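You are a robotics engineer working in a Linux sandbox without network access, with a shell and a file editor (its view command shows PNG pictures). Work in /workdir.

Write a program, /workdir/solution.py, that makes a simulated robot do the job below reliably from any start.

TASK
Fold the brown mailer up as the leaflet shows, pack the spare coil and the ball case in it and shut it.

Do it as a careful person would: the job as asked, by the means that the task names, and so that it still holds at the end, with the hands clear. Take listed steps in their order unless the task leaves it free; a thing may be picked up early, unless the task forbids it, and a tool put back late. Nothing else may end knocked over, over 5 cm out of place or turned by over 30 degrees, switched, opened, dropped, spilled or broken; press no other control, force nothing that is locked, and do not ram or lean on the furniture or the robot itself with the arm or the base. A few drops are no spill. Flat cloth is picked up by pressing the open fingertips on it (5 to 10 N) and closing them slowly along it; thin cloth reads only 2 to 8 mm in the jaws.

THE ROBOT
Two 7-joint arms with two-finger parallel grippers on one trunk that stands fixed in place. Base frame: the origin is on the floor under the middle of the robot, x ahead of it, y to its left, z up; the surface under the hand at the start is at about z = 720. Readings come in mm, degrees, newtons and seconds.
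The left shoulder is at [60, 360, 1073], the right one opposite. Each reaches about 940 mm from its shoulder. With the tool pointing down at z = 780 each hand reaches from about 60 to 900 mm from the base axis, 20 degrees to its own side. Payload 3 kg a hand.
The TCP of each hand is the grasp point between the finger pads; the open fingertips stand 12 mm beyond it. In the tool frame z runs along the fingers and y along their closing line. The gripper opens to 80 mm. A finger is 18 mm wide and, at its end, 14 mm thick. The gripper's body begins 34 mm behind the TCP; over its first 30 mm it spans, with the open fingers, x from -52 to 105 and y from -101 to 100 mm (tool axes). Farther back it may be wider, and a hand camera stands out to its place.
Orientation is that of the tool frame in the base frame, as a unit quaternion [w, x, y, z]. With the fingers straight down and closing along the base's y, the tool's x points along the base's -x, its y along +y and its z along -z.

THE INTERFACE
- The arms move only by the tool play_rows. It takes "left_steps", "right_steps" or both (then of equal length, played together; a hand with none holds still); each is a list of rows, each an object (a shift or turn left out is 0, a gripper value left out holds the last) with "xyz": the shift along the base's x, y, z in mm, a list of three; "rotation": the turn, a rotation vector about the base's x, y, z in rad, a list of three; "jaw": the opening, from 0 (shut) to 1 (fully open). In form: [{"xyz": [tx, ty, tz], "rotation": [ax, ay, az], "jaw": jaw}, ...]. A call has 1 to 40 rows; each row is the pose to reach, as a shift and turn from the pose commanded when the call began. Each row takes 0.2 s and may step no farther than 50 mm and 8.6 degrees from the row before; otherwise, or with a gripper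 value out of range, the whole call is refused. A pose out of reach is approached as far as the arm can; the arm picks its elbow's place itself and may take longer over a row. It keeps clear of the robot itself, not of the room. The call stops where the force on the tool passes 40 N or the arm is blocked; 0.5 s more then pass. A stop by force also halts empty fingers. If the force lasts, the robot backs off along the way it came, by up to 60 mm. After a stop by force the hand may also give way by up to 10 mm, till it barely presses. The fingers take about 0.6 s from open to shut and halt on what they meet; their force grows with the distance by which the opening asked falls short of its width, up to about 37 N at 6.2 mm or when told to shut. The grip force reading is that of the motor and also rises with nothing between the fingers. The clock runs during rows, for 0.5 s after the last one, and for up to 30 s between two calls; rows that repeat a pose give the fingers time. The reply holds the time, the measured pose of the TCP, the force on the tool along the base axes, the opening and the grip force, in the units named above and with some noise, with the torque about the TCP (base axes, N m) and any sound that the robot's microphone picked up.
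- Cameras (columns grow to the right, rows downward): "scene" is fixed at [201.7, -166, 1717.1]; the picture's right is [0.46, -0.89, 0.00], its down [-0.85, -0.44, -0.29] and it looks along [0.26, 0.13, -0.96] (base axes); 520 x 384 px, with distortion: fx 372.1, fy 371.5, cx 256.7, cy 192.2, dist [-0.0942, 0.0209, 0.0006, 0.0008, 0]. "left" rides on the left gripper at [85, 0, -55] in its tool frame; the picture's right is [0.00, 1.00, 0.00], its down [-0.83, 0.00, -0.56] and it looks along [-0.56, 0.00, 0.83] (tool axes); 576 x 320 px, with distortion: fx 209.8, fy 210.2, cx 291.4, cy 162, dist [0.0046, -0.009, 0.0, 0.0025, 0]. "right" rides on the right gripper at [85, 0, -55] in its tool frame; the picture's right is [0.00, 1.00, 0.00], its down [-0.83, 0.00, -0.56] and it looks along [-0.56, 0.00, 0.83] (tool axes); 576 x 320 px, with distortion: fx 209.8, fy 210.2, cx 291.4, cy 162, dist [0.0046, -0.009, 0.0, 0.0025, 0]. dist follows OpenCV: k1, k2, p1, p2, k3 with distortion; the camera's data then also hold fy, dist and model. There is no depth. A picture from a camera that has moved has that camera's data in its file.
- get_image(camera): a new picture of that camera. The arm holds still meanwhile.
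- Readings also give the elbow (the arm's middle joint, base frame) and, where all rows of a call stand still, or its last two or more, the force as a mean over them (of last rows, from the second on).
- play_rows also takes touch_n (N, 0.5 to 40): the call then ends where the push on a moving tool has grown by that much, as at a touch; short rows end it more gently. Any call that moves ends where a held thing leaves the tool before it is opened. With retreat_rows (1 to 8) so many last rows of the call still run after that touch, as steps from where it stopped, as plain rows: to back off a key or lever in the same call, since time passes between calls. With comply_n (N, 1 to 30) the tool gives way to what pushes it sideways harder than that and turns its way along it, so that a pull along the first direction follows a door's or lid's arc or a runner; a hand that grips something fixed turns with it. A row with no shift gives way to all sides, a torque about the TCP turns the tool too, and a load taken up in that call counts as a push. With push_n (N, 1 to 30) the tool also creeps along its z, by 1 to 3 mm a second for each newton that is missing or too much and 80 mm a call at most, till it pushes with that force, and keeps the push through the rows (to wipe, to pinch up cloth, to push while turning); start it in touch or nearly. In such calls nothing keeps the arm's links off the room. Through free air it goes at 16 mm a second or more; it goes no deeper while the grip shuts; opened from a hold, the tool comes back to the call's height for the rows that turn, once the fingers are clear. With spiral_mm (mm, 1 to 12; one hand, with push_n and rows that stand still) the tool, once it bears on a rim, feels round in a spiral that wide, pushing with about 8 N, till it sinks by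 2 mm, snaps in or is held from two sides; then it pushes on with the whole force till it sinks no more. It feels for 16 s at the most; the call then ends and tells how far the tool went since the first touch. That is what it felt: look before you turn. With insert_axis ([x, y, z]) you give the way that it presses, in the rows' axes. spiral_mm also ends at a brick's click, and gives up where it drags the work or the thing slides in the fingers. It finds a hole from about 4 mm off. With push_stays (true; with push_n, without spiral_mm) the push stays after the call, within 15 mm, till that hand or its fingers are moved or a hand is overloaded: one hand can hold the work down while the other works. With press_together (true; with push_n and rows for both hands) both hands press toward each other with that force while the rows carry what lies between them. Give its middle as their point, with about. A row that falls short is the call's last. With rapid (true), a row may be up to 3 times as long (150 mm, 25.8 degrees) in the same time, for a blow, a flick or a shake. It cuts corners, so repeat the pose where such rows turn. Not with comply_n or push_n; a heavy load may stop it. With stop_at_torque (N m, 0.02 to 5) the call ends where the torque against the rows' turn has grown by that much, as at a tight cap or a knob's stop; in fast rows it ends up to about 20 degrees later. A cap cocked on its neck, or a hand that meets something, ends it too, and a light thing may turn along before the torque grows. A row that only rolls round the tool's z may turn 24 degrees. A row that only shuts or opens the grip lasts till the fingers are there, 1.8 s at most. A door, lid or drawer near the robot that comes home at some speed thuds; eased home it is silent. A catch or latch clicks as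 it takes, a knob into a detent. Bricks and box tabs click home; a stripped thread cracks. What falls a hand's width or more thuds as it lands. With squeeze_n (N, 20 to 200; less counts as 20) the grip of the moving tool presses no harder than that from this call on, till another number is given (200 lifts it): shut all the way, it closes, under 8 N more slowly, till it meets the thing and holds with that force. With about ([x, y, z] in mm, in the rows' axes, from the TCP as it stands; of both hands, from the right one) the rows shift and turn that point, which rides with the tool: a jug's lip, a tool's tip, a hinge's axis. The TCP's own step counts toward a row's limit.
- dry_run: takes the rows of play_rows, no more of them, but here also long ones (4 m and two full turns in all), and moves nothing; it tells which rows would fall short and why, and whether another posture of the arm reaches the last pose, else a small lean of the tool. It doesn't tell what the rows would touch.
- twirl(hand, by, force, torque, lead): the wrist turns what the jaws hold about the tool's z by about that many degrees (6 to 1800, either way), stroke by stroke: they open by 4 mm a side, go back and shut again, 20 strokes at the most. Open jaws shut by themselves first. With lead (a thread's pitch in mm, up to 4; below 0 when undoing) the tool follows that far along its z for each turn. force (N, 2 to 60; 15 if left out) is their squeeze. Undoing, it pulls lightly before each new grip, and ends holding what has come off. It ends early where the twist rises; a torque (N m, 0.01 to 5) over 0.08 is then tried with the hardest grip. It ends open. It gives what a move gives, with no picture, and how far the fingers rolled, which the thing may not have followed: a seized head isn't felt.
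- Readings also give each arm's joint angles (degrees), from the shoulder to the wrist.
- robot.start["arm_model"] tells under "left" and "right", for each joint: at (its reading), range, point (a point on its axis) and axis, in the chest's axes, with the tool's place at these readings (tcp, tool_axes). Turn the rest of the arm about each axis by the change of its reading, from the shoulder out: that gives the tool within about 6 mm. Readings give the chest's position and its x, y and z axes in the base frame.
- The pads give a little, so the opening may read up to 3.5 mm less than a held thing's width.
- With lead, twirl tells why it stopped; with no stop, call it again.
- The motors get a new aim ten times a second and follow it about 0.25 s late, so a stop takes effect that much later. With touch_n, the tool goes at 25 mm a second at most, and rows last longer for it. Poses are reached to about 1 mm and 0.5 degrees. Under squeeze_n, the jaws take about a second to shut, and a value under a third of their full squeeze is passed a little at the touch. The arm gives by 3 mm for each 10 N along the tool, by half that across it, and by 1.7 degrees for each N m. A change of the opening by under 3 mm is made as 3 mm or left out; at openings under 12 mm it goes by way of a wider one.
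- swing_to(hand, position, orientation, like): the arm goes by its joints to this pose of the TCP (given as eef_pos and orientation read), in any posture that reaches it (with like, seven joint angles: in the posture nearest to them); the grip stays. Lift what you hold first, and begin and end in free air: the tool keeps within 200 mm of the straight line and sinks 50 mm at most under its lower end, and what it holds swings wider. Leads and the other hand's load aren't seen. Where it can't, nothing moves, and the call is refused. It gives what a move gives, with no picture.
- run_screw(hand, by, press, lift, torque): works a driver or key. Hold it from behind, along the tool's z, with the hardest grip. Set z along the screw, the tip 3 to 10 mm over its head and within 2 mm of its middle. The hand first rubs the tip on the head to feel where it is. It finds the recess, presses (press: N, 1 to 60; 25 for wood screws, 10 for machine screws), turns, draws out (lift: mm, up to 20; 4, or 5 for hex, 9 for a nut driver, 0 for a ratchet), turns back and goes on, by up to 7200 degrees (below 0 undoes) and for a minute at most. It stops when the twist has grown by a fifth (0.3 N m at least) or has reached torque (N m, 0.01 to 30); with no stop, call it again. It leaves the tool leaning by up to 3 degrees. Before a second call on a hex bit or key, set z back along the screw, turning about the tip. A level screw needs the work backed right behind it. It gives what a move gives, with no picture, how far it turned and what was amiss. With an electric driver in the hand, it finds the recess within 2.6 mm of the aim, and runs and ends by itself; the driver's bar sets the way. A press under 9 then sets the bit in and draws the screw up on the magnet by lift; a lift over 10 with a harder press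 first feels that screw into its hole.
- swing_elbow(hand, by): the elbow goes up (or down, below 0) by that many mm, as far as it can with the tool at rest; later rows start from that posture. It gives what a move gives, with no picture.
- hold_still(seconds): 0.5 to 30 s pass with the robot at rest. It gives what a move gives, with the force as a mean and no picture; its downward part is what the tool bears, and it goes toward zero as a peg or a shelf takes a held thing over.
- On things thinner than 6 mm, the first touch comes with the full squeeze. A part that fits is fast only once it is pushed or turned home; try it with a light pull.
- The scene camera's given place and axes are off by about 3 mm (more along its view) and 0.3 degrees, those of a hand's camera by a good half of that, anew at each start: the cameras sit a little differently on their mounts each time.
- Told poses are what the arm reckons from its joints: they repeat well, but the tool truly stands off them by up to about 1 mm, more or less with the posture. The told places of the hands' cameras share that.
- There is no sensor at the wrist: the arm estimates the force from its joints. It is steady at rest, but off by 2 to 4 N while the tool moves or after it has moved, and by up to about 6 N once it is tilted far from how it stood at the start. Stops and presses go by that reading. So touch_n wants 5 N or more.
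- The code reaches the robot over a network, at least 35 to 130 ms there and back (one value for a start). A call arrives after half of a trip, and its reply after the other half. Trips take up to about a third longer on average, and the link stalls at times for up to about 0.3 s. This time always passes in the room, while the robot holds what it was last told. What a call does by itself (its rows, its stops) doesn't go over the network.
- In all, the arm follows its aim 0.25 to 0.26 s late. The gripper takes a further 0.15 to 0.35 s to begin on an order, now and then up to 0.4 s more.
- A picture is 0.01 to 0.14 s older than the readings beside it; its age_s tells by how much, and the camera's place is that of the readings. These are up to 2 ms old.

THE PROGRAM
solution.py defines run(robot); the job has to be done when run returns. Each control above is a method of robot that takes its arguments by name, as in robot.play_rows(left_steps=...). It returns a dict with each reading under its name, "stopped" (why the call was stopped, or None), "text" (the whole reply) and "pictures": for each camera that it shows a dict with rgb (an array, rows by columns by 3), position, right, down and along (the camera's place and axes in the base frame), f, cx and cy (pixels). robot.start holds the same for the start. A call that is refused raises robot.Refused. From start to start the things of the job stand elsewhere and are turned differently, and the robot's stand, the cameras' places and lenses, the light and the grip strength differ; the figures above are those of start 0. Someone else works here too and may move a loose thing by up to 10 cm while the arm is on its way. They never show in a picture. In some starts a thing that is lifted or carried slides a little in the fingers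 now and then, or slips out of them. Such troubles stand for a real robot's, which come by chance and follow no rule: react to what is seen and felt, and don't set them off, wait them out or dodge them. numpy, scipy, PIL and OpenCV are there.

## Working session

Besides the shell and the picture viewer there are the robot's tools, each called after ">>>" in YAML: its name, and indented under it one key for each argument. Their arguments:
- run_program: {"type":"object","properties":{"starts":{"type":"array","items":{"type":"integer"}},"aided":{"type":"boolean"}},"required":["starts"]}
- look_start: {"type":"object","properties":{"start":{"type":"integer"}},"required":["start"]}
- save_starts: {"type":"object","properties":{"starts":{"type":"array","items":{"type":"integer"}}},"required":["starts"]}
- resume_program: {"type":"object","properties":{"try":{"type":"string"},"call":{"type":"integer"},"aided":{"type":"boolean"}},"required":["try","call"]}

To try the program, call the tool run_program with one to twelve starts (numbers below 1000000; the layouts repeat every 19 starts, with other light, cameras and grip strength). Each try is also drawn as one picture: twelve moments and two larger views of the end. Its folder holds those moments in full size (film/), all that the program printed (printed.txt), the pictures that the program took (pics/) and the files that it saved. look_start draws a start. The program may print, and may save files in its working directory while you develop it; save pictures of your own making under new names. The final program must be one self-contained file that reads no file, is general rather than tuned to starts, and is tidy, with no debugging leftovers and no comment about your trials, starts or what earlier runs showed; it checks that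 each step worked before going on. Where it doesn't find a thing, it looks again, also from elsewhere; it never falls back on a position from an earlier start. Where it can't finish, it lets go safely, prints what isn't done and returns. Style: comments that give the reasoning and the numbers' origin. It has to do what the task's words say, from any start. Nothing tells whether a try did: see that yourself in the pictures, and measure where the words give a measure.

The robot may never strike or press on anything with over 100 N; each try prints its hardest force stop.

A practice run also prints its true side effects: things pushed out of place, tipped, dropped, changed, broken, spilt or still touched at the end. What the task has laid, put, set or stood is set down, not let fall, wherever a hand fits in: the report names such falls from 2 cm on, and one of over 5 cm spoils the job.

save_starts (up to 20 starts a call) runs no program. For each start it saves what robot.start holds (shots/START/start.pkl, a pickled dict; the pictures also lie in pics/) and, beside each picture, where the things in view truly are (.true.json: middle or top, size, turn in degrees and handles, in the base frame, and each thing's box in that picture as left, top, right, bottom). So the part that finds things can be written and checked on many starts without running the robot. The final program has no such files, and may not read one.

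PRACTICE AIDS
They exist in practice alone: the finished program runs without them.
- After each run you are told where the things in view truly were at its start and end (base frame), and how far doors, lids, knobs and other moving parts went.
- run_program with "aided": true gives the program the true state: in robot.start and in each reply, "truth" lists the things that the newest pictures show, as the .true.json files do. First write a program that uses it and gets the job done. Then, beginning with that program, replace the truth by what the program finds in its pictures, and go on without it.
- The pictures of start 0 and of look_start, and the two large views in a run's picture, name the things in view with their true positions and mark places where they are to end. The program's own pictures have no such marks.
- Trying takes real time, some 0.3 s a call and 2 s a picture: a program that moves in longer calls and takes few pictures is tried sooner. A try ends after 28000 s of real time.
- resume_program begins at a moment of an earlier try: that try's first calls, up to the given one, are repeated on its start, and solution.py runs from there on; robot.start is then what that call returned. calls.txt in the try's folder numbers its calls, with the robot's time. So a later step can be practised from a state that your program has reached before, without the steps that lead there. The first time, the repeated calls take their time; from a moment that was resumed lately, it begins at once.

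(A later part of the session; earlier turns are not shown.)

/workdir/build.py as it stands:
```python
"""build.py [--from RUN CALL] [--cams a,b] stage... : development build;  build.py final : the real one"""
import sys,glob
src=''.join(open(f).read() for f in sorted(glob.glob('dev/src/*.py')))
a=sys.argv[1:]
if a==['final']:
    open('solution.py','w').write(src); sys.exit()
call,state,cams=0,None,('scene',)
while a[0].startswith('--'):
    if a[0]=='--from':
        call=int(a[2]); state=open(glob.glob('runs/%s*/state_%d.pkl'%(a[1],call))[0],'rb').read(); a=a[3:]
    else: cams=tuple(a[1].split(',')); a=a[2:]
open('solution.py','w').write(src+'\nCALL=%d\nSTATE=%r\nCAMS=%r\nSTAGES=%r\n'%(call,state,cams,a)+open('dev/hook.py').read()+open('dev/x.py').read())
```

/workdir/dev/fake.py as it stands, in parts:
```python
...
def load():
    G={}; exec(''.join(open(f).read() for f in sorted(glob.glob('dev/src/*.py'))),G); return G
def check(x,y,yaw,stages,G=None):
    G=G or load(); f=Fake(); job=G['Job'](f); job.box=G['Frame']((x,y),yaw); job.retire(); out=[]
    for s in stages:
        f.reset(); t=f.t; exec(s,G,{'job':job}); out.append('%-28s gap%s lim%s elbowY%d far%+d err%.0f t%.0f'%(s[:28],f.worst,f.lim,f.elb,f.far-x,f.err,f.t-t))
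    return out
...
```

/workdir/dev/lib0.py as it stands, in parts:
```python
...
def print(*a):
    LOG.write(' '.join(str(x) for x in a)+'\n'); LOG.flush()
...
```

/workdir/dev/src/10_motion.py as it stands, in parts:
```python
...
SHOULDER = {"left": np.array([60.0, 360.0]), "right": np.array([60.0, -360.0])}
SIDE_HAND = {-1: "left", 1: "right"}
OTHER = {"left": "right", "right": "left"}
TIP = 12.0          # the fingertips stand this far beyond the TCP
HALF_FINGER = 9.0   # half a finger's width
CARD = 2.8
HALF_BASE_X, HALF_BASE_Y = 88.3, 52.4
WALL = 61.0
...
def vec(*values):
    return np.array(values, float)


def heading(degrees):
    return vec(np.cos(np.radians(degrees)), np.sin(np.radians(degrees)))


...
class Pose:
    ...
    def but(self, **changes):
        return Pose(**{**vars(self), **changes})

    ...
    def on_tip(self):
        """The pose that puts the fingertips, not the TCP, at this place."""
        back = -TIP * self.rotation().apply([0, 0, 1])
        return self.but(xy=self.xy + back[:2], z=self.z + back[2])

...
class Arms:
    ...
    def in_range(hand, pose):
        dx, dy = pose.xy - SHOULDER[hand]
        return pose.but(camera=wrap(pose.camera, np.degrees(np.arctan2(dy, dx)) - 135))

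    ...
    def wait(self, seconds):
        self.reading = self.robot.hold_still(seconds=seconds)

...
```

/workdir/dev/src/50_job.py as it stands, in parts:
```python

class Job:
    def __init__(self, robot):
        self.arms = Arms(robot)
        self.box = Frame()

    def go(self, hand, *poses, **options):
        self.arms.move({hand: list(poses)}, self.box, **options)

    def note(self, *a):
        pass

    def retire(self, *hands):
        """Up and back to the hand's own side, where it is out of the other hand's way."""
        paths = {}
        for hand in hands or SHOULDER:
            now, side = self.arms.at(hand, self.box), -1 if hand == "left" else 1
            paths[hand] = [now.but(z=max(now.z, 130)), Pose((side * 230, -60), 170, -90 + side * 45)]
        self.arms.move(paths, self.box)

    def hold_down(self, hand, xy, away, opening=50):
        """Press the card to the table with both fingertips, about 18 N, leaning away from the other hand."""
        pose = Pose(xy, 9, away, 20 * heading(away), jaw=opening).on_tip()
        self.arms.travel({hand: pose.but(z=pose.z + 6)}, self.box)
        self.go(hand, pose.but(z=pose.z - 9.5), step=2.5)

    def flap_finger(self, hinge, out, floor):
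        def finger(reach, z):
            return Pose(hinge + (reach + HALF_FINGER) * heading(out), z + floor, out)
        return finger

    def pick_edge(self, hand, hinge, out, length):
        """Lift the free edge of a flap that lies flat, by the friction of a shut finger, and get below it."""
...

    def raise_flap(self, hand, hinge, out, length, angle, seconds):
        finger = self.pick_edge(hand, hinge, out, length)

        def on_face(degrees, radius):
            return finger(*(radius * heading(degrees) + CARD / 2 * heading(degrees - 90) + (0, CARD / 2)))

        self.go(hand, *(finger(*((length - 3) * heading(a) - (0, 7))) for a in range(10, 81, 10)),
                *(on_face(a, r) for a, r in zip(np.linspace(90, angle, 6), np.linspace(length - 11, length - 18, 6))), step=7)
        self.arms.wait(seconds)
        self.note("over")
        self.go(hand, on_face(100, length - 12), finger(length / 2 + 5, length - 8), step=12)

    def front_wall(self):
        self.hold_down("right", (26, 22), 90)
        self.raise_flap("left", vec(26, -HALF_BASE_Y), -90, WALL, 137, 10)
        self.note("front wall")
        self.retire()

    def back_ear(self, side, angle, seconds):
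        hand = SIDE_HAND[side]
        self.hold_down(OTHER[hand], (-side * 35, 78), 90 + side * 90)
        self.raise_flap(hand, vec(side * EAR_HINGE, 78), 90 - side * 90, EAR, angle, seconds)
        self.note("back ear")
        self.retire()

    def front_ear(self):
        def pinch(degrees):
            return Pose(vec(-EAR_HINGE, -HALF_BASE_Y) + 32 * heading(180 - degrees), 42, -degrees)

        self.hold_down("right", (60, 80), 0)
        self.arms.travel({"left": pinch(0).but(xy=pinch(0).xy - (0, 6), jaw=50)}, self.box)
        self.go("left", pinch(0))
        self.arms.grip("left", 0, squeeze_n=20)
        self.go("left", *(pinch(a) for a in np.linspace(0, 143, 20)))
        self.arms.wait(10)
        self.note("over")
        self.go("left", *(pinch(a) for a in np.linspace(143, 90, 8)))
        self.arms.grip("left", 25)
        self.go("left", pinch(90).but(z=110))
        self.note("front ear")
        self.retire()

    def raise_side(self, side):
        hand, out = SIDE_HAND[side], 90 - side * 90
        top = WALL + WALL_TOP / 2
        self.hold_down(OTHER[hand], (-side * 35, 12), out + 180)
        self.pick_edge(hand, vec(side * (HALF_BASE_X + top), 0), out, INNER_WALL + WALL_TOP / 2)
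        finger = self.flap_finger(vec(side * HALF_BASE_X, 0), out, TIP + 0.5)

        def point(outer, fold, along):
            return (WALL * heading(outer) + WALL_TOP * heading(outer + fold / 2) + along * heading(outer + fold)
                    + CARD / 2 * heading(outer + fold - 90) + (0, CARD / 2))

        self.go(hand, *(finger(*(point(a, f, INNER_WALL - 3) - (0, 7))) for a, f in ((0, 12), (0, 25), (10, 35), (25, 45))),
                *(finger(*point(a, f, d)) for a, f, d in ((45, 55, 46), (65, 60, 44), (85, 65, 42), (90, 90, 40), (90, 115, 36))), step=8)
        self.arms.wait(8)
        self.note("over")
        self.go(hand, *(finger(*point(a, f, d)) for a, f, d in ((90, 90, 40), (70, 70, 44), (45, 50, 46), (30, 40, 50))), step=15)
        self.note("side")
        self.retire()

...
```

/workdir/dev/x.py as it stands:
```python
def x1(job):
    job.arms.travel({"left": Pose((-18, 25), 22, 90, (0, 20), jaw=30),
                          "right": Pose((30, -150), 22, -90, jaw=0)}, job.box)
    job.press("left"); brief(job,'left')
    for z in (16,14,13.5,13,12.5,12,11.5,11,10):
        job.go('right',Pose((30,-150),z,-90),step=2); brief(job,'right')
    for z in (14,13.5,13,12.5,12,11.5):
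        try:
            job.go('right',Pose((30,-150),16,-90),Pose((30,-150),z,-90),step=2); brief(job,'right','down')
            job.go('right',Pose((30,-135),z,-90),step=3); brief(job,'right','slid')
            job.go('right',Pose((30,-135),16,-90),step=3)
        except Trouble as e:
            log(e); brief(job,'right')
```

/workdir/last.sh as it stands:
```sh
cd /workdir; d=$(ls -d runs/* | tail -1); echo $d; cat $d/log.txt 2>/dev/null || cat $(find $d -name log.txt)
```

```bash
cd /workdir && python3 - <<'E'
s=open('/workdir/dev/src/50_job.py').read()
s=s.replace("Pose((side * 230, -60), 170, -90 + side * 45)","Pose((side * 220, 0), 190, -90 + side * 45)")
s=s.replace("def hold_down(self, hand, xy, away, opening=50):","def hold_down(self, hand, xy, away, lean=20, opening=50):").replace("away, 20 * heading(away)","away, lean * heading(away)")
s=s.replace("""        def finger(reach, z):
            return Pose(hinge + (reach + HALF_FINGER) * heading(out), z + floor, out)
""","""        def finger(reach, z, lean=0):
            \"\"\"Where the hand is when the inner corner of its fingertip is at this place.\"\"\"
            reach, z = vec(reach, z + floor - TIP) + HALF_FINGER * heading(-lean)
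            return Pose(hinge + reach * heading(out), z, out, lean * heading(out)).on_tip()
""")
s=s.replace("""+ (0, CARD / 2)))

        self.go(hand, *(finger(*((length - 3)""","""+ (0, CARD / 2)), LEAN)

        self.go(hand, *(finger(*((length - 3)""")
s=s.replace("class Job:","LEAN = 0\nclass Job:")
open('/workdir/dev/src/50_job.py','w').write(s)
E
cat > dev/t1.py <<'E'
import sys; sys.path.insert(0,'dev'); from fake import *
G=load()
for lean in (0,15):
  G['LEAN']=lean
  for hold,push in (('"left",(0,22),65,30','"right",vec(26,-52.4)'),('"left",(-26,22),65,30','"right",vec(26,-52.4)'),('"left",(-26,22),70,30','"right",vec(-26,-52.4)'),('"left",(-26,25),115,30','"right",vec(-26,-52.4)'),('"left",(0,25),130,30','"right",vec(26,-52.4)')):
    print(lean,hold,push)
    for x,y,yaw in((420,25,-95),(600,25,-95),(420,25,-75)):
        print('   ',x,y,yaw,check(x,y,yaw,['job.hold_down(%s);job.raise_flap(%s,-90,61,137,10);job.retire()'%(hold,push)],G)[0][28:])
E
python3 dev/t1.py
```

```text
0 "left",(0,22),65,30 "right",vec(26,-52.4)
    420 25 -95  gap(-11, 'hub', 'l7', 10, 27) lim(-69, 'l', 'q7', 12) elbowY-347 far+181 err0 t46
    600 25 -95  gap(-42, 'fore', 'l7', 4, 8) lim(-55, 'l', 'q7', 2) elbowY-321 far+181 err0 t46
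    420 25 -75  gap(-5, 'palm', 'cam', 12, 8) lim(-82, 'l', 'q7', 12) elbowY-329 far+195 err0 t46
0 "left",(-26,22),65,30 "right",vec(26,-52.4)
    420 25 -95  gap(-6, 'palm', 'cam', 10, 27) lim(-67, 'l', 'q7', 2) elbowY-347 far+183 err0 t46
    600 25 -95  gap(-30, 'fore', 'l7', 4, 8) lim(-53, 'l', 'q7', 2) elbowY-321 far+183 err0 t46
    420 25 -75  gap(-6, 'palm', 'cam', 10, 27) lim(-80, 'l', 'q7', 2) elbowY-329 far+188 err0 t46
0 "left",(-26,22),70,30 "right",vec(-26,-52.4)
    420 25 -95  gap(-13, 'hub', 'l7', 10, 27) lim(-70, 'l', 'q7', 12) elbowY-347 far+188 err0 t47
    600 25 -95  gap(-71, 'fore', 'l7', 4, 9) lim(-57, 'l', 'q7', 3) elbowY-321 far+188 err0 t47
    420 25 -75  gap(-9, 'palm', 'cam', 12, 8) lim(-83, 'l', 'q7', 12) elbowY-329 far+190 err0 t46
0 "left",(-26,25),115,30 "right",vec(-26,-52.4)
    420 25 -95  gap(-4, 'cam', 'cam', 10, 27) lim(14, 'r', 'q4', 4) elbowY-347 far+195 err0 t42
    600 25 -95  gap(-4, 'cam', 'cam', 10, 27) lim(34, 'l', 'q2', 3) elbowY-321 far+195 err0 t42
    420 25 -75  gap(-4, 'cam', 'cam', 10, 27) lim(5, 'l', 'q4', 2) elbowY-329 far+164 err0 t42
0 "left",(0,25),130,30 "right",vec(26,-52.4)
    420 25 -95  gap(-4, 'palm', 'palm', 10, 27) lim(14, 'r', 'q4', 4) elbowY-347 far+178 err0 t41
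    600 25 -95  gap(-4, 'palm', 'palm', 10, 27) lim(36, 'l', 'q2', 3) elbowY-321 far+178 err0 t41
    420 25 -75  gap(-4, 'palm', 'palm', 10, 27) lim(5, 'l', 'q4', 2) elbowY-329 far+154 err0 t41
15 "left",(0,22),65,30 "right",vec(26,-52.4)
    420 25 -95  gap(-5, 'palm', 'cam', 12, 8) lim(-69, 'l', 'q7', 12) elbowY-347 far+181 err0 t46
    600 25 -95  gap(-42, 'fore', 'l7', 4, 8) lim(-55, 'l', 'q7', 2) elbowY-322 far+181 err0 t46
    420 25 -75  gap(-5, 'palm', 'cam', 12, 8) lim(-82, 'l', 'q7', 12) elbowY-329 far+195 err0 t46
15 "left",(-26,22),65,30 "right",vec(26,-52.4)
    420 25 -95  gap(4, 'palm', 'cam', 12, 7) lim(-67, 'l', 'q7', 2) elbowY-347 far+183 err0 t46
    600 25 -95  gap(-30, 'fore', 'l7', 4, 8) lim(-53, 'l', 'q7', 2) elbowY-322 far+183 err0 t46
    420 25 -75  gap(4, 'palm', 'cam', 12, 7) lim(-80, 'l', 'q7', 2) elbowY-329 far+188 err0 t46
15 "left",(-26,22),70,30 "right",vec(-26,-52.4)
    420 25 -95  gap(-9, 'palm', 'cam', 12, 8) lim(-70, 'l', 'q7', 12) elbowY-347 far+188 err0 t47
    600 25 -95  gap(-71, 'fore', 'l7', 4, 9) lim(-57, 'l', 'q7', 3) elbowY-322 far+188 err0 t47
    420 25 -75  gap(-9, 'palm', 'cam', 12, 8) lim(-83, 'l', 'q7', 12) elbowY-329 far+190 err0 t46
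15 "left",(-26,25),115,30 "right",vec(-26,-52.4)
    420 25 -95  gap(14, 'cam', 'cam', 10, 27) lim(14, 'r', 'q4', 4) elbowY-347 far+195 err0 t42
    600 25 -95  gap(14, 'cam', 'cam', 10, 27) lim(34, 'l', 'q2', 3) elbowY-322 far+195 err0 t42
    420 25 -75  gap(14, 'cam', 'cam', 10, 27) lim(5, 'l', 'q4', 2) elbowY-329 far+164 err0 t42
15 "left",(0,25),130,30 "right",vec(26,-52.4)
    420 25 -95  gap(7, 'palm', 'palm', 10, 27) lim(14, 'r', 'q4', 4) elbowY-347 far+178 err0 t41
    600 25 -95  gap(7, 'palm', 'palm', 10, 27) lim(36, 'l', 'q2', 3) elbowY-323 far+178 err0 t41
    420 25 -75  gap(7, 'palm', 'palm', 10, 27) lim(5, 'l', 'q4', 2) elbowY-329 far+154 err0 t41
```

```bash
cd /workdir && python3 - <<'E'
s=open('/workdir/dev/src/10_motion.py').read()
s=s.replace("np.degrees(np.arctan2(dy, dx)) - 135))","np.degrees(np.arctan2(dy, dx)) - SIDE[hand] * 135))")
s=s.replace('SIDE_HAND = {','SIDE = {"left": -1, "right": 1}\nSIDE_HAND = {')
open('/workdir/dev/src/10_motion.py','w').write(s)
s=open('/workdir/dev/fake.py').read()
s=s.replace("a=A[5]\n","a=A[5]*(1 if h=='right' else -1)\n")
open('/workdir/dev/fake.py','w').write(s)
E
cat > dev/t1.py <<'E'
import sys; sys.path.insert(0,'dev'); from fake import *
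G=load(); print(ARM['left'].lim.T,ARM['right'].lim.T)
for lean in (0,20):
  G['LEAN']=lean
  for hold,push in (('"left",(0,22),90,30','"right",vec(26,-52.4)'),('"left",(-26,22),90,30','"right",vec(26,-52.4)'),('"left",(0,25),115,30','"right",vec(26,-52.4)'),('"left",(0,25),130,30','"right",vec(26,-52.4)')):
    print(lean,hold,push)
    for x,y,yaw in((420,25,-90),(600,25,-90),(420,25,-70)):
        print('   ',x,y,yaw,check(x,y,yaw,['job.hold_down(%s);job.raise_flap(%s,-90,61,137,10);job.retire()'%(hold,push)],G)[0][28:])
E
python3 dev/t1.py
```

```text
[[-164.  -99. -164.    6. -164.  -33. -209.]
 [ 164.   99.  164.  174.  164.  179.  119.]] [[-164.  -99. -164.    6. -164.  -33. -209.]
 [ 164.   99.  164.  174.  164.  179.  119.]]
0 "left",(0,22),90,30 "right",vec(26,-52.4)
    420 25 -90  gap(-41, 'hub', 'l7', 10, 27) lim(14, 'l', 'q4', 2) elbowY-342 far+197 err0 t43
    600 25 -90  gap(-43, 'hub', 'l6', 10, 27) lim(29, 'l', 'q2', 3) elbowY-320 far+197 err0 t43
    420 25 -70  gap(-42, 'hub', 'l7', 10, 27) lim(3, 'l', 'q4', 2) elbowY-326 far+189 err0 t43
0 "left",(-26,22),90,30 "right",vec(26,-52.4)
    420 25 -90  gap(-39, 'hub', 'l7', 10, 27) lim(14, 'l', 'q4', 2) elbowY-342 far+197 err0 t43
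    600 25 -90  gap(-38, 'hub', 'l6', 10, 27) lim(32, 'l', 'q2', 3) elbowY-320 far+197 err0 t43
    420 25 -70  gap(-39, 'hub', 'l7', 10, 27) lim(3, 'l', 'q4', 2) elbowY-326 far+180 err0 t43
0 "left",(0,25),115,30 "right",vec(26,-52.4)
    420 25 -90  gap(-34, 'hub', 'l6', 10, 27) lim(14, 'l', 'q4', 2) elbowY-342 far+189 err0 t42
    600 25 -90  gap(-35, 'hub', 'l6', 10, 27) lim(34, 'l', 'q2', 3) elbowY-320 far+189 err0 t42
    420 25 -70  gap(-33, 'hub', 'l6', 10, 27) lim(3, 'l', 'q4', 2) elbowY-326 far+175 err0 t42
0 "left",(0,25),130,30 "right",vec(26,-52.4)
    420 25 -90  gap(-34, 'hub', 'l6', 10, 27) lim(14, 'l', 'q4', 2) elbowY-342 far+171 err0 t41
    600 25 -90  gap(-33, 'hub', 'l7', 10, 27) lim(38, 'l', 'q2', 3) elbowY-320 far+171 err0 t41
    420 25 -70  gap(-30, 'hub', 'l6', 10, 27) lim(3, 'l', 'q4', 2) elbowY-326 far+175 err0 t41
20 "left",(0,22),90,30 "right",vec(26,-52.4)
    420 25 -90  gap(-1, 'hub', 'l7', 10, 15) lim(6, 'r', 'q7', 10) elbowY-342 far+197 err0 t43
    600 25 -90  gap(-5, 'plate', 'l6', 10, 15) lim(29, 'l', 'q2', 3) elbowY-324 far+197 err0 t43
    420 25 -70  gap(-2, 'hub', 'l7', 10, 15) lim(3, 'l', 'q4', 2) elbowY-329 far+189 err0 t43
20 "left",(-26,22),90,30 "right",vec(26,-52.4)
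    420 25 -90  gap(1, 'hub', 'l7', 10, 15) lim(6, 'r', 'q7', 10) elbowY-342 far+197 err0 t43
    600 25 -90  gap(1, 'hub', 'l7', 10, 15) lim(32, 'l', 'q2', 3) elbowY-324 far+197 err0 t43
    420 25 -70  gap(1, 'hub', 'l7', 10, 15) lim(3, 'l', 'q4', 2) elbowY-329 far+180 err0 t43
20 "left",(0,25),115,30 "right",vec(26,-52.4)
    420 25 -90  gap(6, 'hub', 'l7', 10, 15) lim(6, 'r', 'q7', 10) elbowY-342 far+189 err0 t42
    600 25 -90  gap(1, 'hub', 'l7', 10, 15) lim(34, 'l', 'q2', 3) elbowY-324 far+189 err0 t42
    420 25 -70  gap(8, 'hub', 'l7', 10, 15) lim(3, 'l', 'q4', 2) elbowY-329 far+175 err0 t42
20 "left",(0,25),130,30 "right",vec(26,-52.4)
    420 25 -90  gap(5, 'hub', 'l7', 10, 15) lim(6, 'r', 'q7', 10) elbowY-342 far+171 err0 t41
    600 25 -90  gap(-4, 'hub', 'l7', 10, 15) lim(38, 'l', 'q2', 3) elbowY-324 far+171 err0 t41
    420 25 -70  gap(10, 'hub', 'l7', 10, 15) lim(3, 'l', 'q4', 2) elbowY-329 far+175 err0 t41
```

```bash
cd /workdir && python3 - <<'E'
s=open('/workdir/dev/src/50_job.py').read()
a=s.index("    def raise_flap("); b=s.index("    def front_wall(")
s=s[:a]+'''    def raise_flap(self, hand, hinge, out, length, angle, seconds, lean=0):
        finger = self.pick_edge(hand, hinge, out, length)

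        def behind(degrees):
            tilt = min(lean, degrees / 3)
            if degrees + tilt < 85:
                return finger(*((length - 3) * heading(degrees) - 7 * heading(90 - tilt)), tilt)
            radius = np.interp(degrees, (90, angle), (length - 11, length - 18))
            return finger(*(radius * heading(degrees) + CARD / 2 * heading(degrees - 90) + (0, CARD / 2)), tilt)

        self.go(hand, *map(behind, np.linspace(10, angle, 14)), step=7)
        self.arms.wait(seconds)
        self.note("over")
        self.go(hand, behind(100), finger(length / 2 + 5, length - 8, lean), step=12)

'''+s[b:]
s=s.replace("LEAN = 0\n","")
s=s.replace('''self.hold_down("right", (26, 22), 90)
        self.raise_flap("left", vec(26, -HALF_BASE_Y), -90, WALL, 137, 10)''','''self.hold_down("left", (10, 22), 105, 28)
        self.raise_flap("right", vec(26, -HALF_BASE_Y), -90, WALL, 137, 10, 20)''')
open('/workdir/dev/src/50_job.py','w').write(s)
E
python3 dev/fake.py 420,521,600 25 -90 'job.front_wall()' 'job.back_ear(-1,146,10)' 'job.back_ear(1,146,10)' 'job.front_ear()' 'job.raise_side(-1)' 'job.raise_side(1)' 'job.hold_down("right",(70,12),0);job.roll_side(-1)'
```

```text
base x 420
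job.front_wall()             gap(18, 'cam', 'cam', 10, 27) lim(14, 'l', 'q4', 2) elbowY-420 far+186 err0 t42
job.back_ear(-1,146,10)      gap(-23, 'l7', 'hub', 21, 21) lim(14, 'l', 'q4', 15) elbowY-450 far+184 err6 t37
job.back_ear(1,146,10)       gap(-4, 'hub', 'l7', 32, 21) lim(-7, 'r', 'q1', 32) elbowY-450 far+184 err1 t37
job.front_ear()              gap(34, 'palm', 'palm', 44, 3) lim(-22, 'l', 'q7', 37) elbowY-429 far+186 err0 t32
job.raise_side(-1)           gap(-50, 'l7', 'hub', 53, 32) lim(13, 'l', 'q4', 47) elbowY-415 far+118 err3 t39
job.raise_side(1)            gap(-29, 'hub', 'hub', 64, 35) lim(15, 'l', 'q4', 56) elbowY-421 far+118 err1 t39
job.hold_down("right",(70,12 gap(20, 'palm', 'cam', 74, 2) lim(-17, 'r', 'q1', 68) elbowY-421 far+118 err0 t25
base x 521
job.front_wall()             gap(18, 'cam', 'cam', 10, 27) lim(28, 'r', 'q4', 12) elbowY-325 far+186 err0 t42
job.back_ear(-1,146,10)      gap(-19, 'hub', 'hub', 21, 21) lim(32, 'l', 'q4', 15) elbowY-312 far+184 err0 t37
job.back_ear(1,146,10)       gap(-36, 'hub', 'hub', 32, 21) lim(32, 'l', 'q4', 24) elbowY-311 far+184 err0 t37
job.front_ear()              gap(4, 'palm', 'hub', 43, 2) lim(2, 'l', 'q7', 37) elbowY-309 far+186 err0 t32
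job.raise_side(-1)           gap(-20, 'l7', 'hub', 53, 32) lim(32, 'l', 'q4', 47) elbowY-308 far+118 err0 t39
job.raise_side(1)            gap(-3, 'hub', 'hub', 64, 35) lim(32, 'l', 'q4', 56) elbowY-307 far+118 err0 t39
job.hold_down("right",(70,12 gap(-11, 'palm', 'hub', 79, 3) lim(30, 'l', 'q4', 69) elbowY-304 far+118 err0 t25
base x 600
job.front_wall()             gap(18, 'cam', 'cam', 10, 27) lim(33, 'l', 'q2', 3) elbowY-319 far+186 err0 t42
job.back_ear(-1,146,10)      gap(-10, 'hub', 'hub', 21, 21) lim(43, 'r', 'q2', 14) elbowY-304 far+184 err0 t37
job.back_ear(1,146,10)       gap(-13, 'hub', 'hub', 32, 21) lim(44, 'l', 'q2', 25) elbowY-304 far+184 err0 t37
job.front_ear()              gap(10, 'palm', 'hub', 43, 2) lim(10, 'l', 'q7', 37) elbowY-303 far+186 err0 t32
job.raise_side(-1)           gap(9, 'hub', 'hub', 53, 34) lim(47, 'l', 'q4', 47) elbowY-302 far+118 err0 t39
job.raise_side(1)            gap(10, 'hub', 'hub', 64, 35) lim(48, 'l', 'q4', 56) elbowY-301 far+118 err0 t39
job.hold_down("right",(70,12 gap(2, 'hub', 'hub', 73, 4) lim(45, 'l', 'q4', 69) elbowY-299 far+118 err0 t25
```

```bash
cd /workdir && python3 - <<'E'
s=open('/workdir/dev/src/50_job.py').read()
s=s.replace("angle, seconds, lean=0):","angle, seconds, lean=20):").replace("137, 10, 20)","137, 10)")
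s=s.replace("""pinch(0).but(xy=pinch(0).xy - (0, 6), jaw=50)}, self.box)
        self.go("left", pinch(0))
""","""pinch(15).but(xy=pinch(0).xy - (0, 3), jaw=60)}, self.box)
        self.go("left", pinch(15))
""").replace("np.linspace(0, 143, 20)","np.linspace(15, 143, 18)")
s=s.replace("""*(finger(*point(a, f, d)) for a, f, d in ((45, 55, 46)""","""*(finger(*point(a, f, d), 20) for a, f, d in ((45, 55, 46)""")
s=s.replace("""*(finger(*point(a, f, d)) for a, f, d in ((90, 90, 40)""","""*(finger(*point(a, f, d), 20) for a, f, d in ((90, 90, 40)""")
s=s.replace("(-side * 35, 12), out + 180)","(-side * 35, 12), out + 180, 28)").replace("(-side * 35, 78), 90 + side * 90)","(-side * 35, 78), 90 + side * 90, 28)").replace('"right", (60, 80), 0)','"right", (60, 80), 0, 28)')
open('/workdir/dev/src/50_job.py','w').write(s)
E
python3 dev/fake.py 430,521 25 -95 'job.front_wall()' 'job.back_ear(-1,146,10)' 'job.back_ear(1,146,10)' 'job.front_ear()' 'job.raise_side(-1)' 'job.raise_side(1)' 'job.hold_down("right",(70,12),0,28);job.roll_side(-1)'
python3 build.py --cams scene,left 'true_frame(job,())' 'job.retire()' 'job.front_wall()' 'true_frame(job,("left",))' 'job.back_ear(-1,146,10)' 'true_frame(job,("left",))' 'job.front_ear()' 'true_frame(job,("left",))' 'job.raise_side(-1)' 'true_frame(job,("left",))' 'job.hold_down("right",(70,12),0,28)' 'job.roll_side(-1)'
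```

```text
base x 430
job.front_wall()             gap(18, 'cam', 'cam', 10, 27) lim(10, 'r', 'q7', 10) elbowY-406 far+187 err0 t42
job.back_ear(-1,146,10)      gap(38, 'hub', 'hub', 21, 19) lim(17, 'r', 'q4', 13) elbowY-422 far+196 err0 t36
job.back_ear(1,146,10)       gap(10, 'hub', 'hub', 29, 5) lim(16, 'r', 'q4', 34) elbowY-422 far+190 err0 t36
job.front_ear()              gap(43, 'palm', 'palm', 44, 3) lim(-24, 'l', 'q7', 37) elbowY-397 far+177 err0 t31
job.raise_side(-1)           gap(38, 'l7', 'hub', 53, 32) lim(16, 'r', 'q4', 45) elbowY-406 far+126 err0 t39
job.raise_side(1)            gap(62, 'cam', 'cam', 64, 34) lim(15, 'r', 'q4', 58) elbowY-406 far+124 err0 t39
job.hold_down("right",(70,12 gap(17, 'palm', 'hub', 79, 3) lim(16, 'l', 'q4', 69) elbowY-375 far+109 err0 t25
base x 521
job.front_wall()             gap(18, 'cam', 'cam', 10, 27) lim(28, 'r', 'q4', 12) elbowY-327 far+187 err0 t42
job.back_ear(-1,146,10)      gap(28, 'hub', 'hub', 21, 19) lim(31, 'r', 'q4', 13) elbowY-320 far+196 err0 t36
job.back_ear(1,146,10)       gap(31, 'hub', 'hub', 32, 19) lim(31, 'r', 'q4', 26) elbowY-324 far+190 err0 t36
job.front_ear()              gap(28, 'palm', 'hub', 43, 2) lim(14, 'l', 'q7', 37) elbowY-324 far+177 err0 t31
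job.raise_side(-1)           gap(46, 'l7', 'hub', 53, 31) lim(31, 'r', 'q4', 45) elbowY-323 far+126 err0 t39
job.raise_side(1)            gap(62, 'cam', 'cam', 64, 34) lim(30, 'r', 'q4', 66) elbowY-326 far+124 err0 t39
job.hold_down("right",(70,12 gap(17, 'palm', 'hub', 79, 3) lim(31, 'r', 'q4', 67) elbowY-326 far+109 err0 t25
```

>>> run_program:
  starts: [7]
  aided: true

```text
start 7: the program ran to its end; ended at 195 s after 114 calls; force stops 2, the hardest at 40 N; side effects: spares is still touched; picture: runs/028_start7/film.png
truly, at the start (base frame, mm): brown mailer middle [521.0, 25.0, 721.0], turned -95.0 degrees; spare coil middle [614.0, 223.0, 729.0], turned -171.0 degrees; brown mailer inside top [525.0, 25.0, 723.0], turned -95.0 degrees; ball case middle [662.0, -241.0, 729.0], turned -132.0 degrees; brown mailer left wall top middle [535.0, 177.0, 721.0], turned to 0.0 degrees (shut 90.0, open 0.0); brown mailer left inner wall middle [538.0, 210.0, 721.0], turned to 0.0 degrees (shut 90.0, open 0.0); brown mailer left outer wall middle [532.0, 144.0, 721.0], turned to -0.0 degrees (shut 90.0, open 0.0); brown mailer left back ear middle [612.0, 125.0, 721.0], turned to 0.0 degrees (shut 90.0, open 0.0); brown mailer left front ear middle [450.0, 140.0, 721.0], turned to -0.0 degrees (shut 90.0, open 0.0); brown mailer left lid wing middle [694.0, 109.0, 721.0], turned to 0.0 degrees (shut 90.0, open 0.0); brown mailer right inner wall middle [504.0, -160.0, 721.0], turned to 0.0 degrees (shut 90.0, open 0.0); brown mailer right wall top middle [507.0, -127.0, 721.0], turned to 0.0 degrees (shut 90.0, open 0.0); brown mailer back wall middle [604.0, 18.0, 721.0], turned to -0.0 degrees (shut 90.0, open 0.0); brown mailer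 right outer wall middle [510.0, -93.0, 721.0], turned to -0.0 degrees (shut 90.0, open 0.0); brown mailer front wall middle [439.0, 33.0, 721.0], turned to 0.0 degrees (shut 90.0, open 0.0); brown mailer right back ear middle [592.0, -90.0, 721.0], turned to 0.0 degrees (shut 90.0, open 0.0)
truly, at the end (base frame, mm): brown mailer middle [527.0, 21.0, 721.0], turned -95.0 degrees; spare coil middle [616.0, 223.0, 729.0], turned -171.0 degrees; brown mailer inside top [531.0, 21.0, 723.0], turned -95.0 degrees; brown mailer left inner wall middle [535.0, 118.0, 789.0], turned to 10.7 degrees (shut 90.0, open 0.0); brown mailer right outer wall middle [517.0, -97.0, 722.0], turned to 0.7 degrees (shut 90.0, open 0.0); brown mailer left wall top middle [538.0, 146.0, 771.0], turned to 87.5 degrees (shut 90.0, open 0.0); brown mailer right back ear middle [599.0, -93.0, 722.0], turned to 1.2 degrees (shut 90.0, open 0.0); brown mailer right wall top middle [514.0, -131.0, 722.0], turned to -0.0 degrees (shut 90.0, open 0.0); brown mailer left outer wall middle [536.0, 129.0, 745.0], turned to 49.8 degrees (shut 90.0, open 0.0); brown mailer right front ear middle [436.0, -79.0, 722.0], turned to 1.1 degrees (shut 90.0, open 0.0); brown mailer back wall middle [610.0, 14.0, 722.0], turned to 0.0 degrees (shut 90.0, open 0.0); brown mailer right inner wall middle [511.0, -164.0, 723.0], turned to -0.0 degrees (shut 90.0, open 0.0); brown mailer front wall middle [445.0, 28.0, 722.0], turned to 0.4 degrees (shut 90.0, open 0.0); brown mailer left back ear middle [616.0, 101.0, 745.0], turned to 85.4 degrees (shut 90.0, open 0.0); brown mailer left front ear middle [455.0, 136.0, 722.0], turned to -0.0 degrees (shut 90.0, open 0.0); brown mailer right lid wing middle [682.0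, -92.0, 722.0], turned to 1.0 degrees (shut 90.0, open 0.0)
truly, parts that move: brown mailer left wall top turns from 90 (shut) to 0 (open) degrees: 0 at the start, 0 to 148.4 on the way, 87.5 at the end; brown mailer left inner wall turns from 90 (shut) to 0 (open) degrees: 0 at the start, 0 to 21.7 on the way, 10.7 at the end; brown mailer left outer wall turns from 90 (shut) to 0 (open) degrees: -0 at the start, -0 to 89.7 on the way, 49.8 at the end; brown mailer left back ear turns from 90 (shut) to 0 (open) degrees: 0 at the start, 0 to 145.2 on the way, 85.4 at the end; brown mailer left front ear turns from 90 (shut) to 0 (open) degrees: -0 at the start, -0 to -0 on the way, -0 at the end; brown mailer left lid wing turns from 90 (shut) to 0 (open) degrees: 0 at the start, 0 to 0.1 on the way, 0.1 at the end; brown mailer right inner wall turns from 90 (shut) to 0 (open) degrees: 0 at the start, 0 to 0 on the way, -0 at the end; brown mailer right wall top turns from 90 (shut) to 0 (open) degrees: 0 at the start, 0 to 0 on the way, -0 at the end
```

```bash
cd /workdir && ./last.sh
```

```text
runs/028_start7
== call 0 after true_frame(job,())
== call 1 after job.retire()
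   ! 5 ['stopped in row 4 (right hand): the force on the tool passed its limit at 40 N (the readings are from after the stop); the commanded pose is now the measured one']
   ! 8 ['stopped in row 7 (left hand): the force on the tool passed its limit at 40 N (the readings are from after the stop); the commanded pose is now the measured one']
14 t=26 lift: box[1 4] z0 yaw0 tilt0 
     l(9 30 18) e[0.6 2.9 8.1] F[-2 -3 19] w50 q567(-6 58 -137) Ey287 | r(26 -110 41) e[ 0.2  0.2 -0.1] F[ 1 -1 -2] w0 q567(-10 18 59) Ey-211 | 
20 t=45 over: box[1 4] z0 yaw0 tilt0 
     l(9 31 18) e[0.7 3.1 8.1] F[-2 -3 19] w50 q567(-6 58 -137) Ey287 | r(26 -35 40) e[ 0.2 -0.1 -0.5] F[0 0 0] w0 q567(-23 3 75) Ey-148 | 
23 t=48 front wall: box[1 4] z0 yaw0 tilt0 
     l(9 31 18) e[0.7 3.1 8.1] F[-2 -2 18] w50 q567(-6 58 -137) Ey287 | r(26 -100 61) e[ 0.1  0.6 -0.3] F[ 2 -1 -1] w0 q567(-24 3 81) Ey-152 | 
== call 24 after job.front_wall()
== call 25 after true_frame(job,("left",))
34 t=68 lift: box[1 1] z1 yaw0 tilt0 lbe=27
     l(-135 79 35) e[-5.2  0.9  1.4] F[-13  -1   1] w0 q567(-14 27 -64) Ey301 | r(41 79 18) e[0.8 1.1 7.6] F[ 4 -4 18] w50 q567(57 19 -110) Ey-241 | 
40 t=86 over: box[1 2] z1 yaw0 tilt0 lbe=144
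     l(-74 78 27) e[ 0.3 -0.1 -0.1] F[-2  1  2] w0 q567(-3 19 -78) Ey352 | r(41 80 18) e[0.8 1.5 7.7] F[ 3 -3 18] w50 q567(57 19 -110) Ey-241 | 
43 t=88 back ear: box[1 2] z1 yaw0 tilt0 lbe=86
     l(-126 78 48) e[-0.1  0.4  0.2] F[ 0  0 -1] w0 q567(-3 21 -83) Ey383 | r(41 80 18) e[0.8 1.5 7.7] F[ 4 -3 18] w50 q567(57 19 -110) Ey-241 | 
== call 44 after job.back_ear(-1,146,10)
== call 45 after true_frame(job,("left",))
54 t=118 over: box[0 0] z1 yaw0 tilt0 lbe=86
     l(-59 -33 42) e[0.1 0.2 0. ] F[0 0 0] w0 q567(-40 25 2) Ey322 | r(66 82 18) e[0.  1.5 7.7] F[ 1 -3 18] w50 q567(60 21 -114) Ey-247 | 
59 t=122 front ear: box[0 0] z1 yaw0 tilt0 lbe=86
     l(-85 -21 109) e[-0.2 -0.3 -0.7] F[1 1 0] w25 q567(-20 28 38) Ey320 | r(66 82 18) e[0.  1.5 7.6] F[ 2 -3 16] w50 q567(60 21 -114) Ey-247 | 
== call 60 after job.front_ear()
== call 61 after true_frame(job,("left",))
70 t=141 lift: box[2 0] z0 yaw0 tilt0 lbe=86 liw=14 lwt=13
     l(-214 1 42) e[-4.9  0.8  1. ] F[-11  -2   3] w0 q567(-37 22 -54) Ey386 | r(43 14 18) e[1.9 1.6 7.5] F[ 5 -4 19] w50 q567(71 15 -121) Ey-232 | 
76 t=160 over: box[2 0] z0 yaw0 tilt0 lbe=86 liw=20 low=63 lwt=113
     l(-62 -0 61) e[ 0.  -0.   0.1] F[ 0 -2  0] w0 q567(-18 14 -63) Ey384 | r(42 14 18) e[1.6 1.9 7.5] F[ 5 -3 19] w50 q567(71 15 -121) Ey-232 | 
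79 t=163 side: box[2 0] z0 yaw0 tilt0 lbe=86 liw=11 low=27 lwt=67
     l(-176 -0 92) e[ 0.7 -0.3 -0.1] F[ 0  1 -1] w0 q567(-15 20 -76) Ey453 | r(42 14 18) e[1.2 2.2 7.6] F[ 4 -3 19] w50 q567(71 15 -121) Ey-232 | 
== call 80 after job.raise_side(-1)
== call 81 after true_frame(job,("left",))
== call 83 after job.hold_down("right",(70,12),0,28)
87 t=177 (50, 46, 33, 45): box[0 1] z0 yaw0 tilt0 lbe=86 liw=13 low=43 lwt=88
     l(-126 -12 69) e[-0.1 -0.   0.3] F[-1 -1  1] w45 q567(27 15 -21) Ey424 | r(75 13 18) e[-0.2  1.3  7.7] F[ 1 -6 21] w50 q567(75 16 -126) Ey-246 | 
90 t=180 (1.4, 46, 33, 45): box[0 1] z0 yaw0 tilt0 lbe=86 liw=11 low=89 lwt=73
     l(-78 -12 68) e[-0.2  0.2 -0. ] F[-4 -3 -1] w46 q567(27 12 -17) Ey398 | r(75 13 18) e[-0.2  1.4  7.7] F[ 1 -5 20] w50 q567(75 16 -126) Ey-246 | 
93 t=182 (1.4, 44, 16, 42): box[0 1] z0 yaw0 tilt0 lbe=86 liw=14 low=88 lwt=93
     l(-74 -12 61) e[-0.7  0.2  0.1] F[ 1 -2  0] w42 q567(16 14 4) Ey309 | r(75 14 18) e[-0.2  1.5  7.7] F[ 1 -4 20] w50 q567(75 16 -126) Ey-246 | 
96 t=183 (1.4, 42, 0, 36): box[0 1] z0 yaw0 tilt0 lbe=86 liw=16 low=90 lwt=110
     l(-72 -12 54) e[ 0.2 -0.1  0.4] F[0 0 3] w36 q567(-0 22 25) Ey247 | r(75 14 18) e[-0.2  1.5  7.7] F[ 1 -3 21] w50 q567(75 16 -126) Ey-246 | 
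99 t=184 (1.4, 32, 0, 30): box[0 1] z0 yaw0 tilt0 lbe=86 liw=18 low=89 lwt=125
     l(-75 -12 44) e[-0.2 -0.1 -0.2] F[-1 -1  2] w30 q567(-0 20 25) Ey246 | r(75 14 18) e[-0.2  1.5  7.7] F[ 1 -3 20] w50 q567(75 16 -126) Ey-246 | 
102 t=187 (1.4, 24, 0, 22): box[0 1] z0 yaw0 tilt0 lbe=86 liw=14 low=89 lwt=137
     l(-78 -11 41) e[0.8 0.7 5.2] F[ 0 -4 12] w24 q567(-0 19 24) Ey247 | r(75 14 18) e[-0.2  1.6  7.6] F[ 0 -2 19] w50 q567(75 16 -126) Ey-246 | 
105 t=188 (1.4, 24, 0, 15): box[0 1] z0 yaw0 tilt0 lbe=86 liw=13 low=86 lwt=142
     l(-81 -11 41) e[1.1 0.9 4.8] F[-1 -3 11] w22 q567(0 19 24) Ey249 | r(75 14 18) e[-0.2  1.6  7.6] F[ 0 -2 20] w50 q567(75 16 -126) Ey-246 | 
109 t=191 shut: box[0 1] z0 yaw0 tilt0 lbe=86 liw=8 low=82 lwt=148
     l(-84 -11 40) e[0.5 1.  4.4] F[-1 -3 11] w21 q567(0 19 23) Ey251 | r(75 14 18) e[-0.2  1.6  7.6] F[ 0 -2 19] w50 q567(75 16 -126) Ey-246 | 
   ! 111 ['left hand out of reach, approached as far as the arm can: row 3 (row 3: the arm would meet the other arm; short by 17.0 mm and 0.0 degrees)']
TROUBLE a hand could not reach its place
114 t=195 trouble: box[0 1] z0 yaw0 tilt0 lbe=85 liw=11 low=50 lwt=88
     l(-85 -12 113) e[0. 0. 0.] F[ 0 -1  1] w28 q567(-0 28 24) Ey271 | r(75 14 18) e[0. 0. 0.] F[ 0 -2 20] w50 q567(75 16 -126) Ey-246 | 
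```

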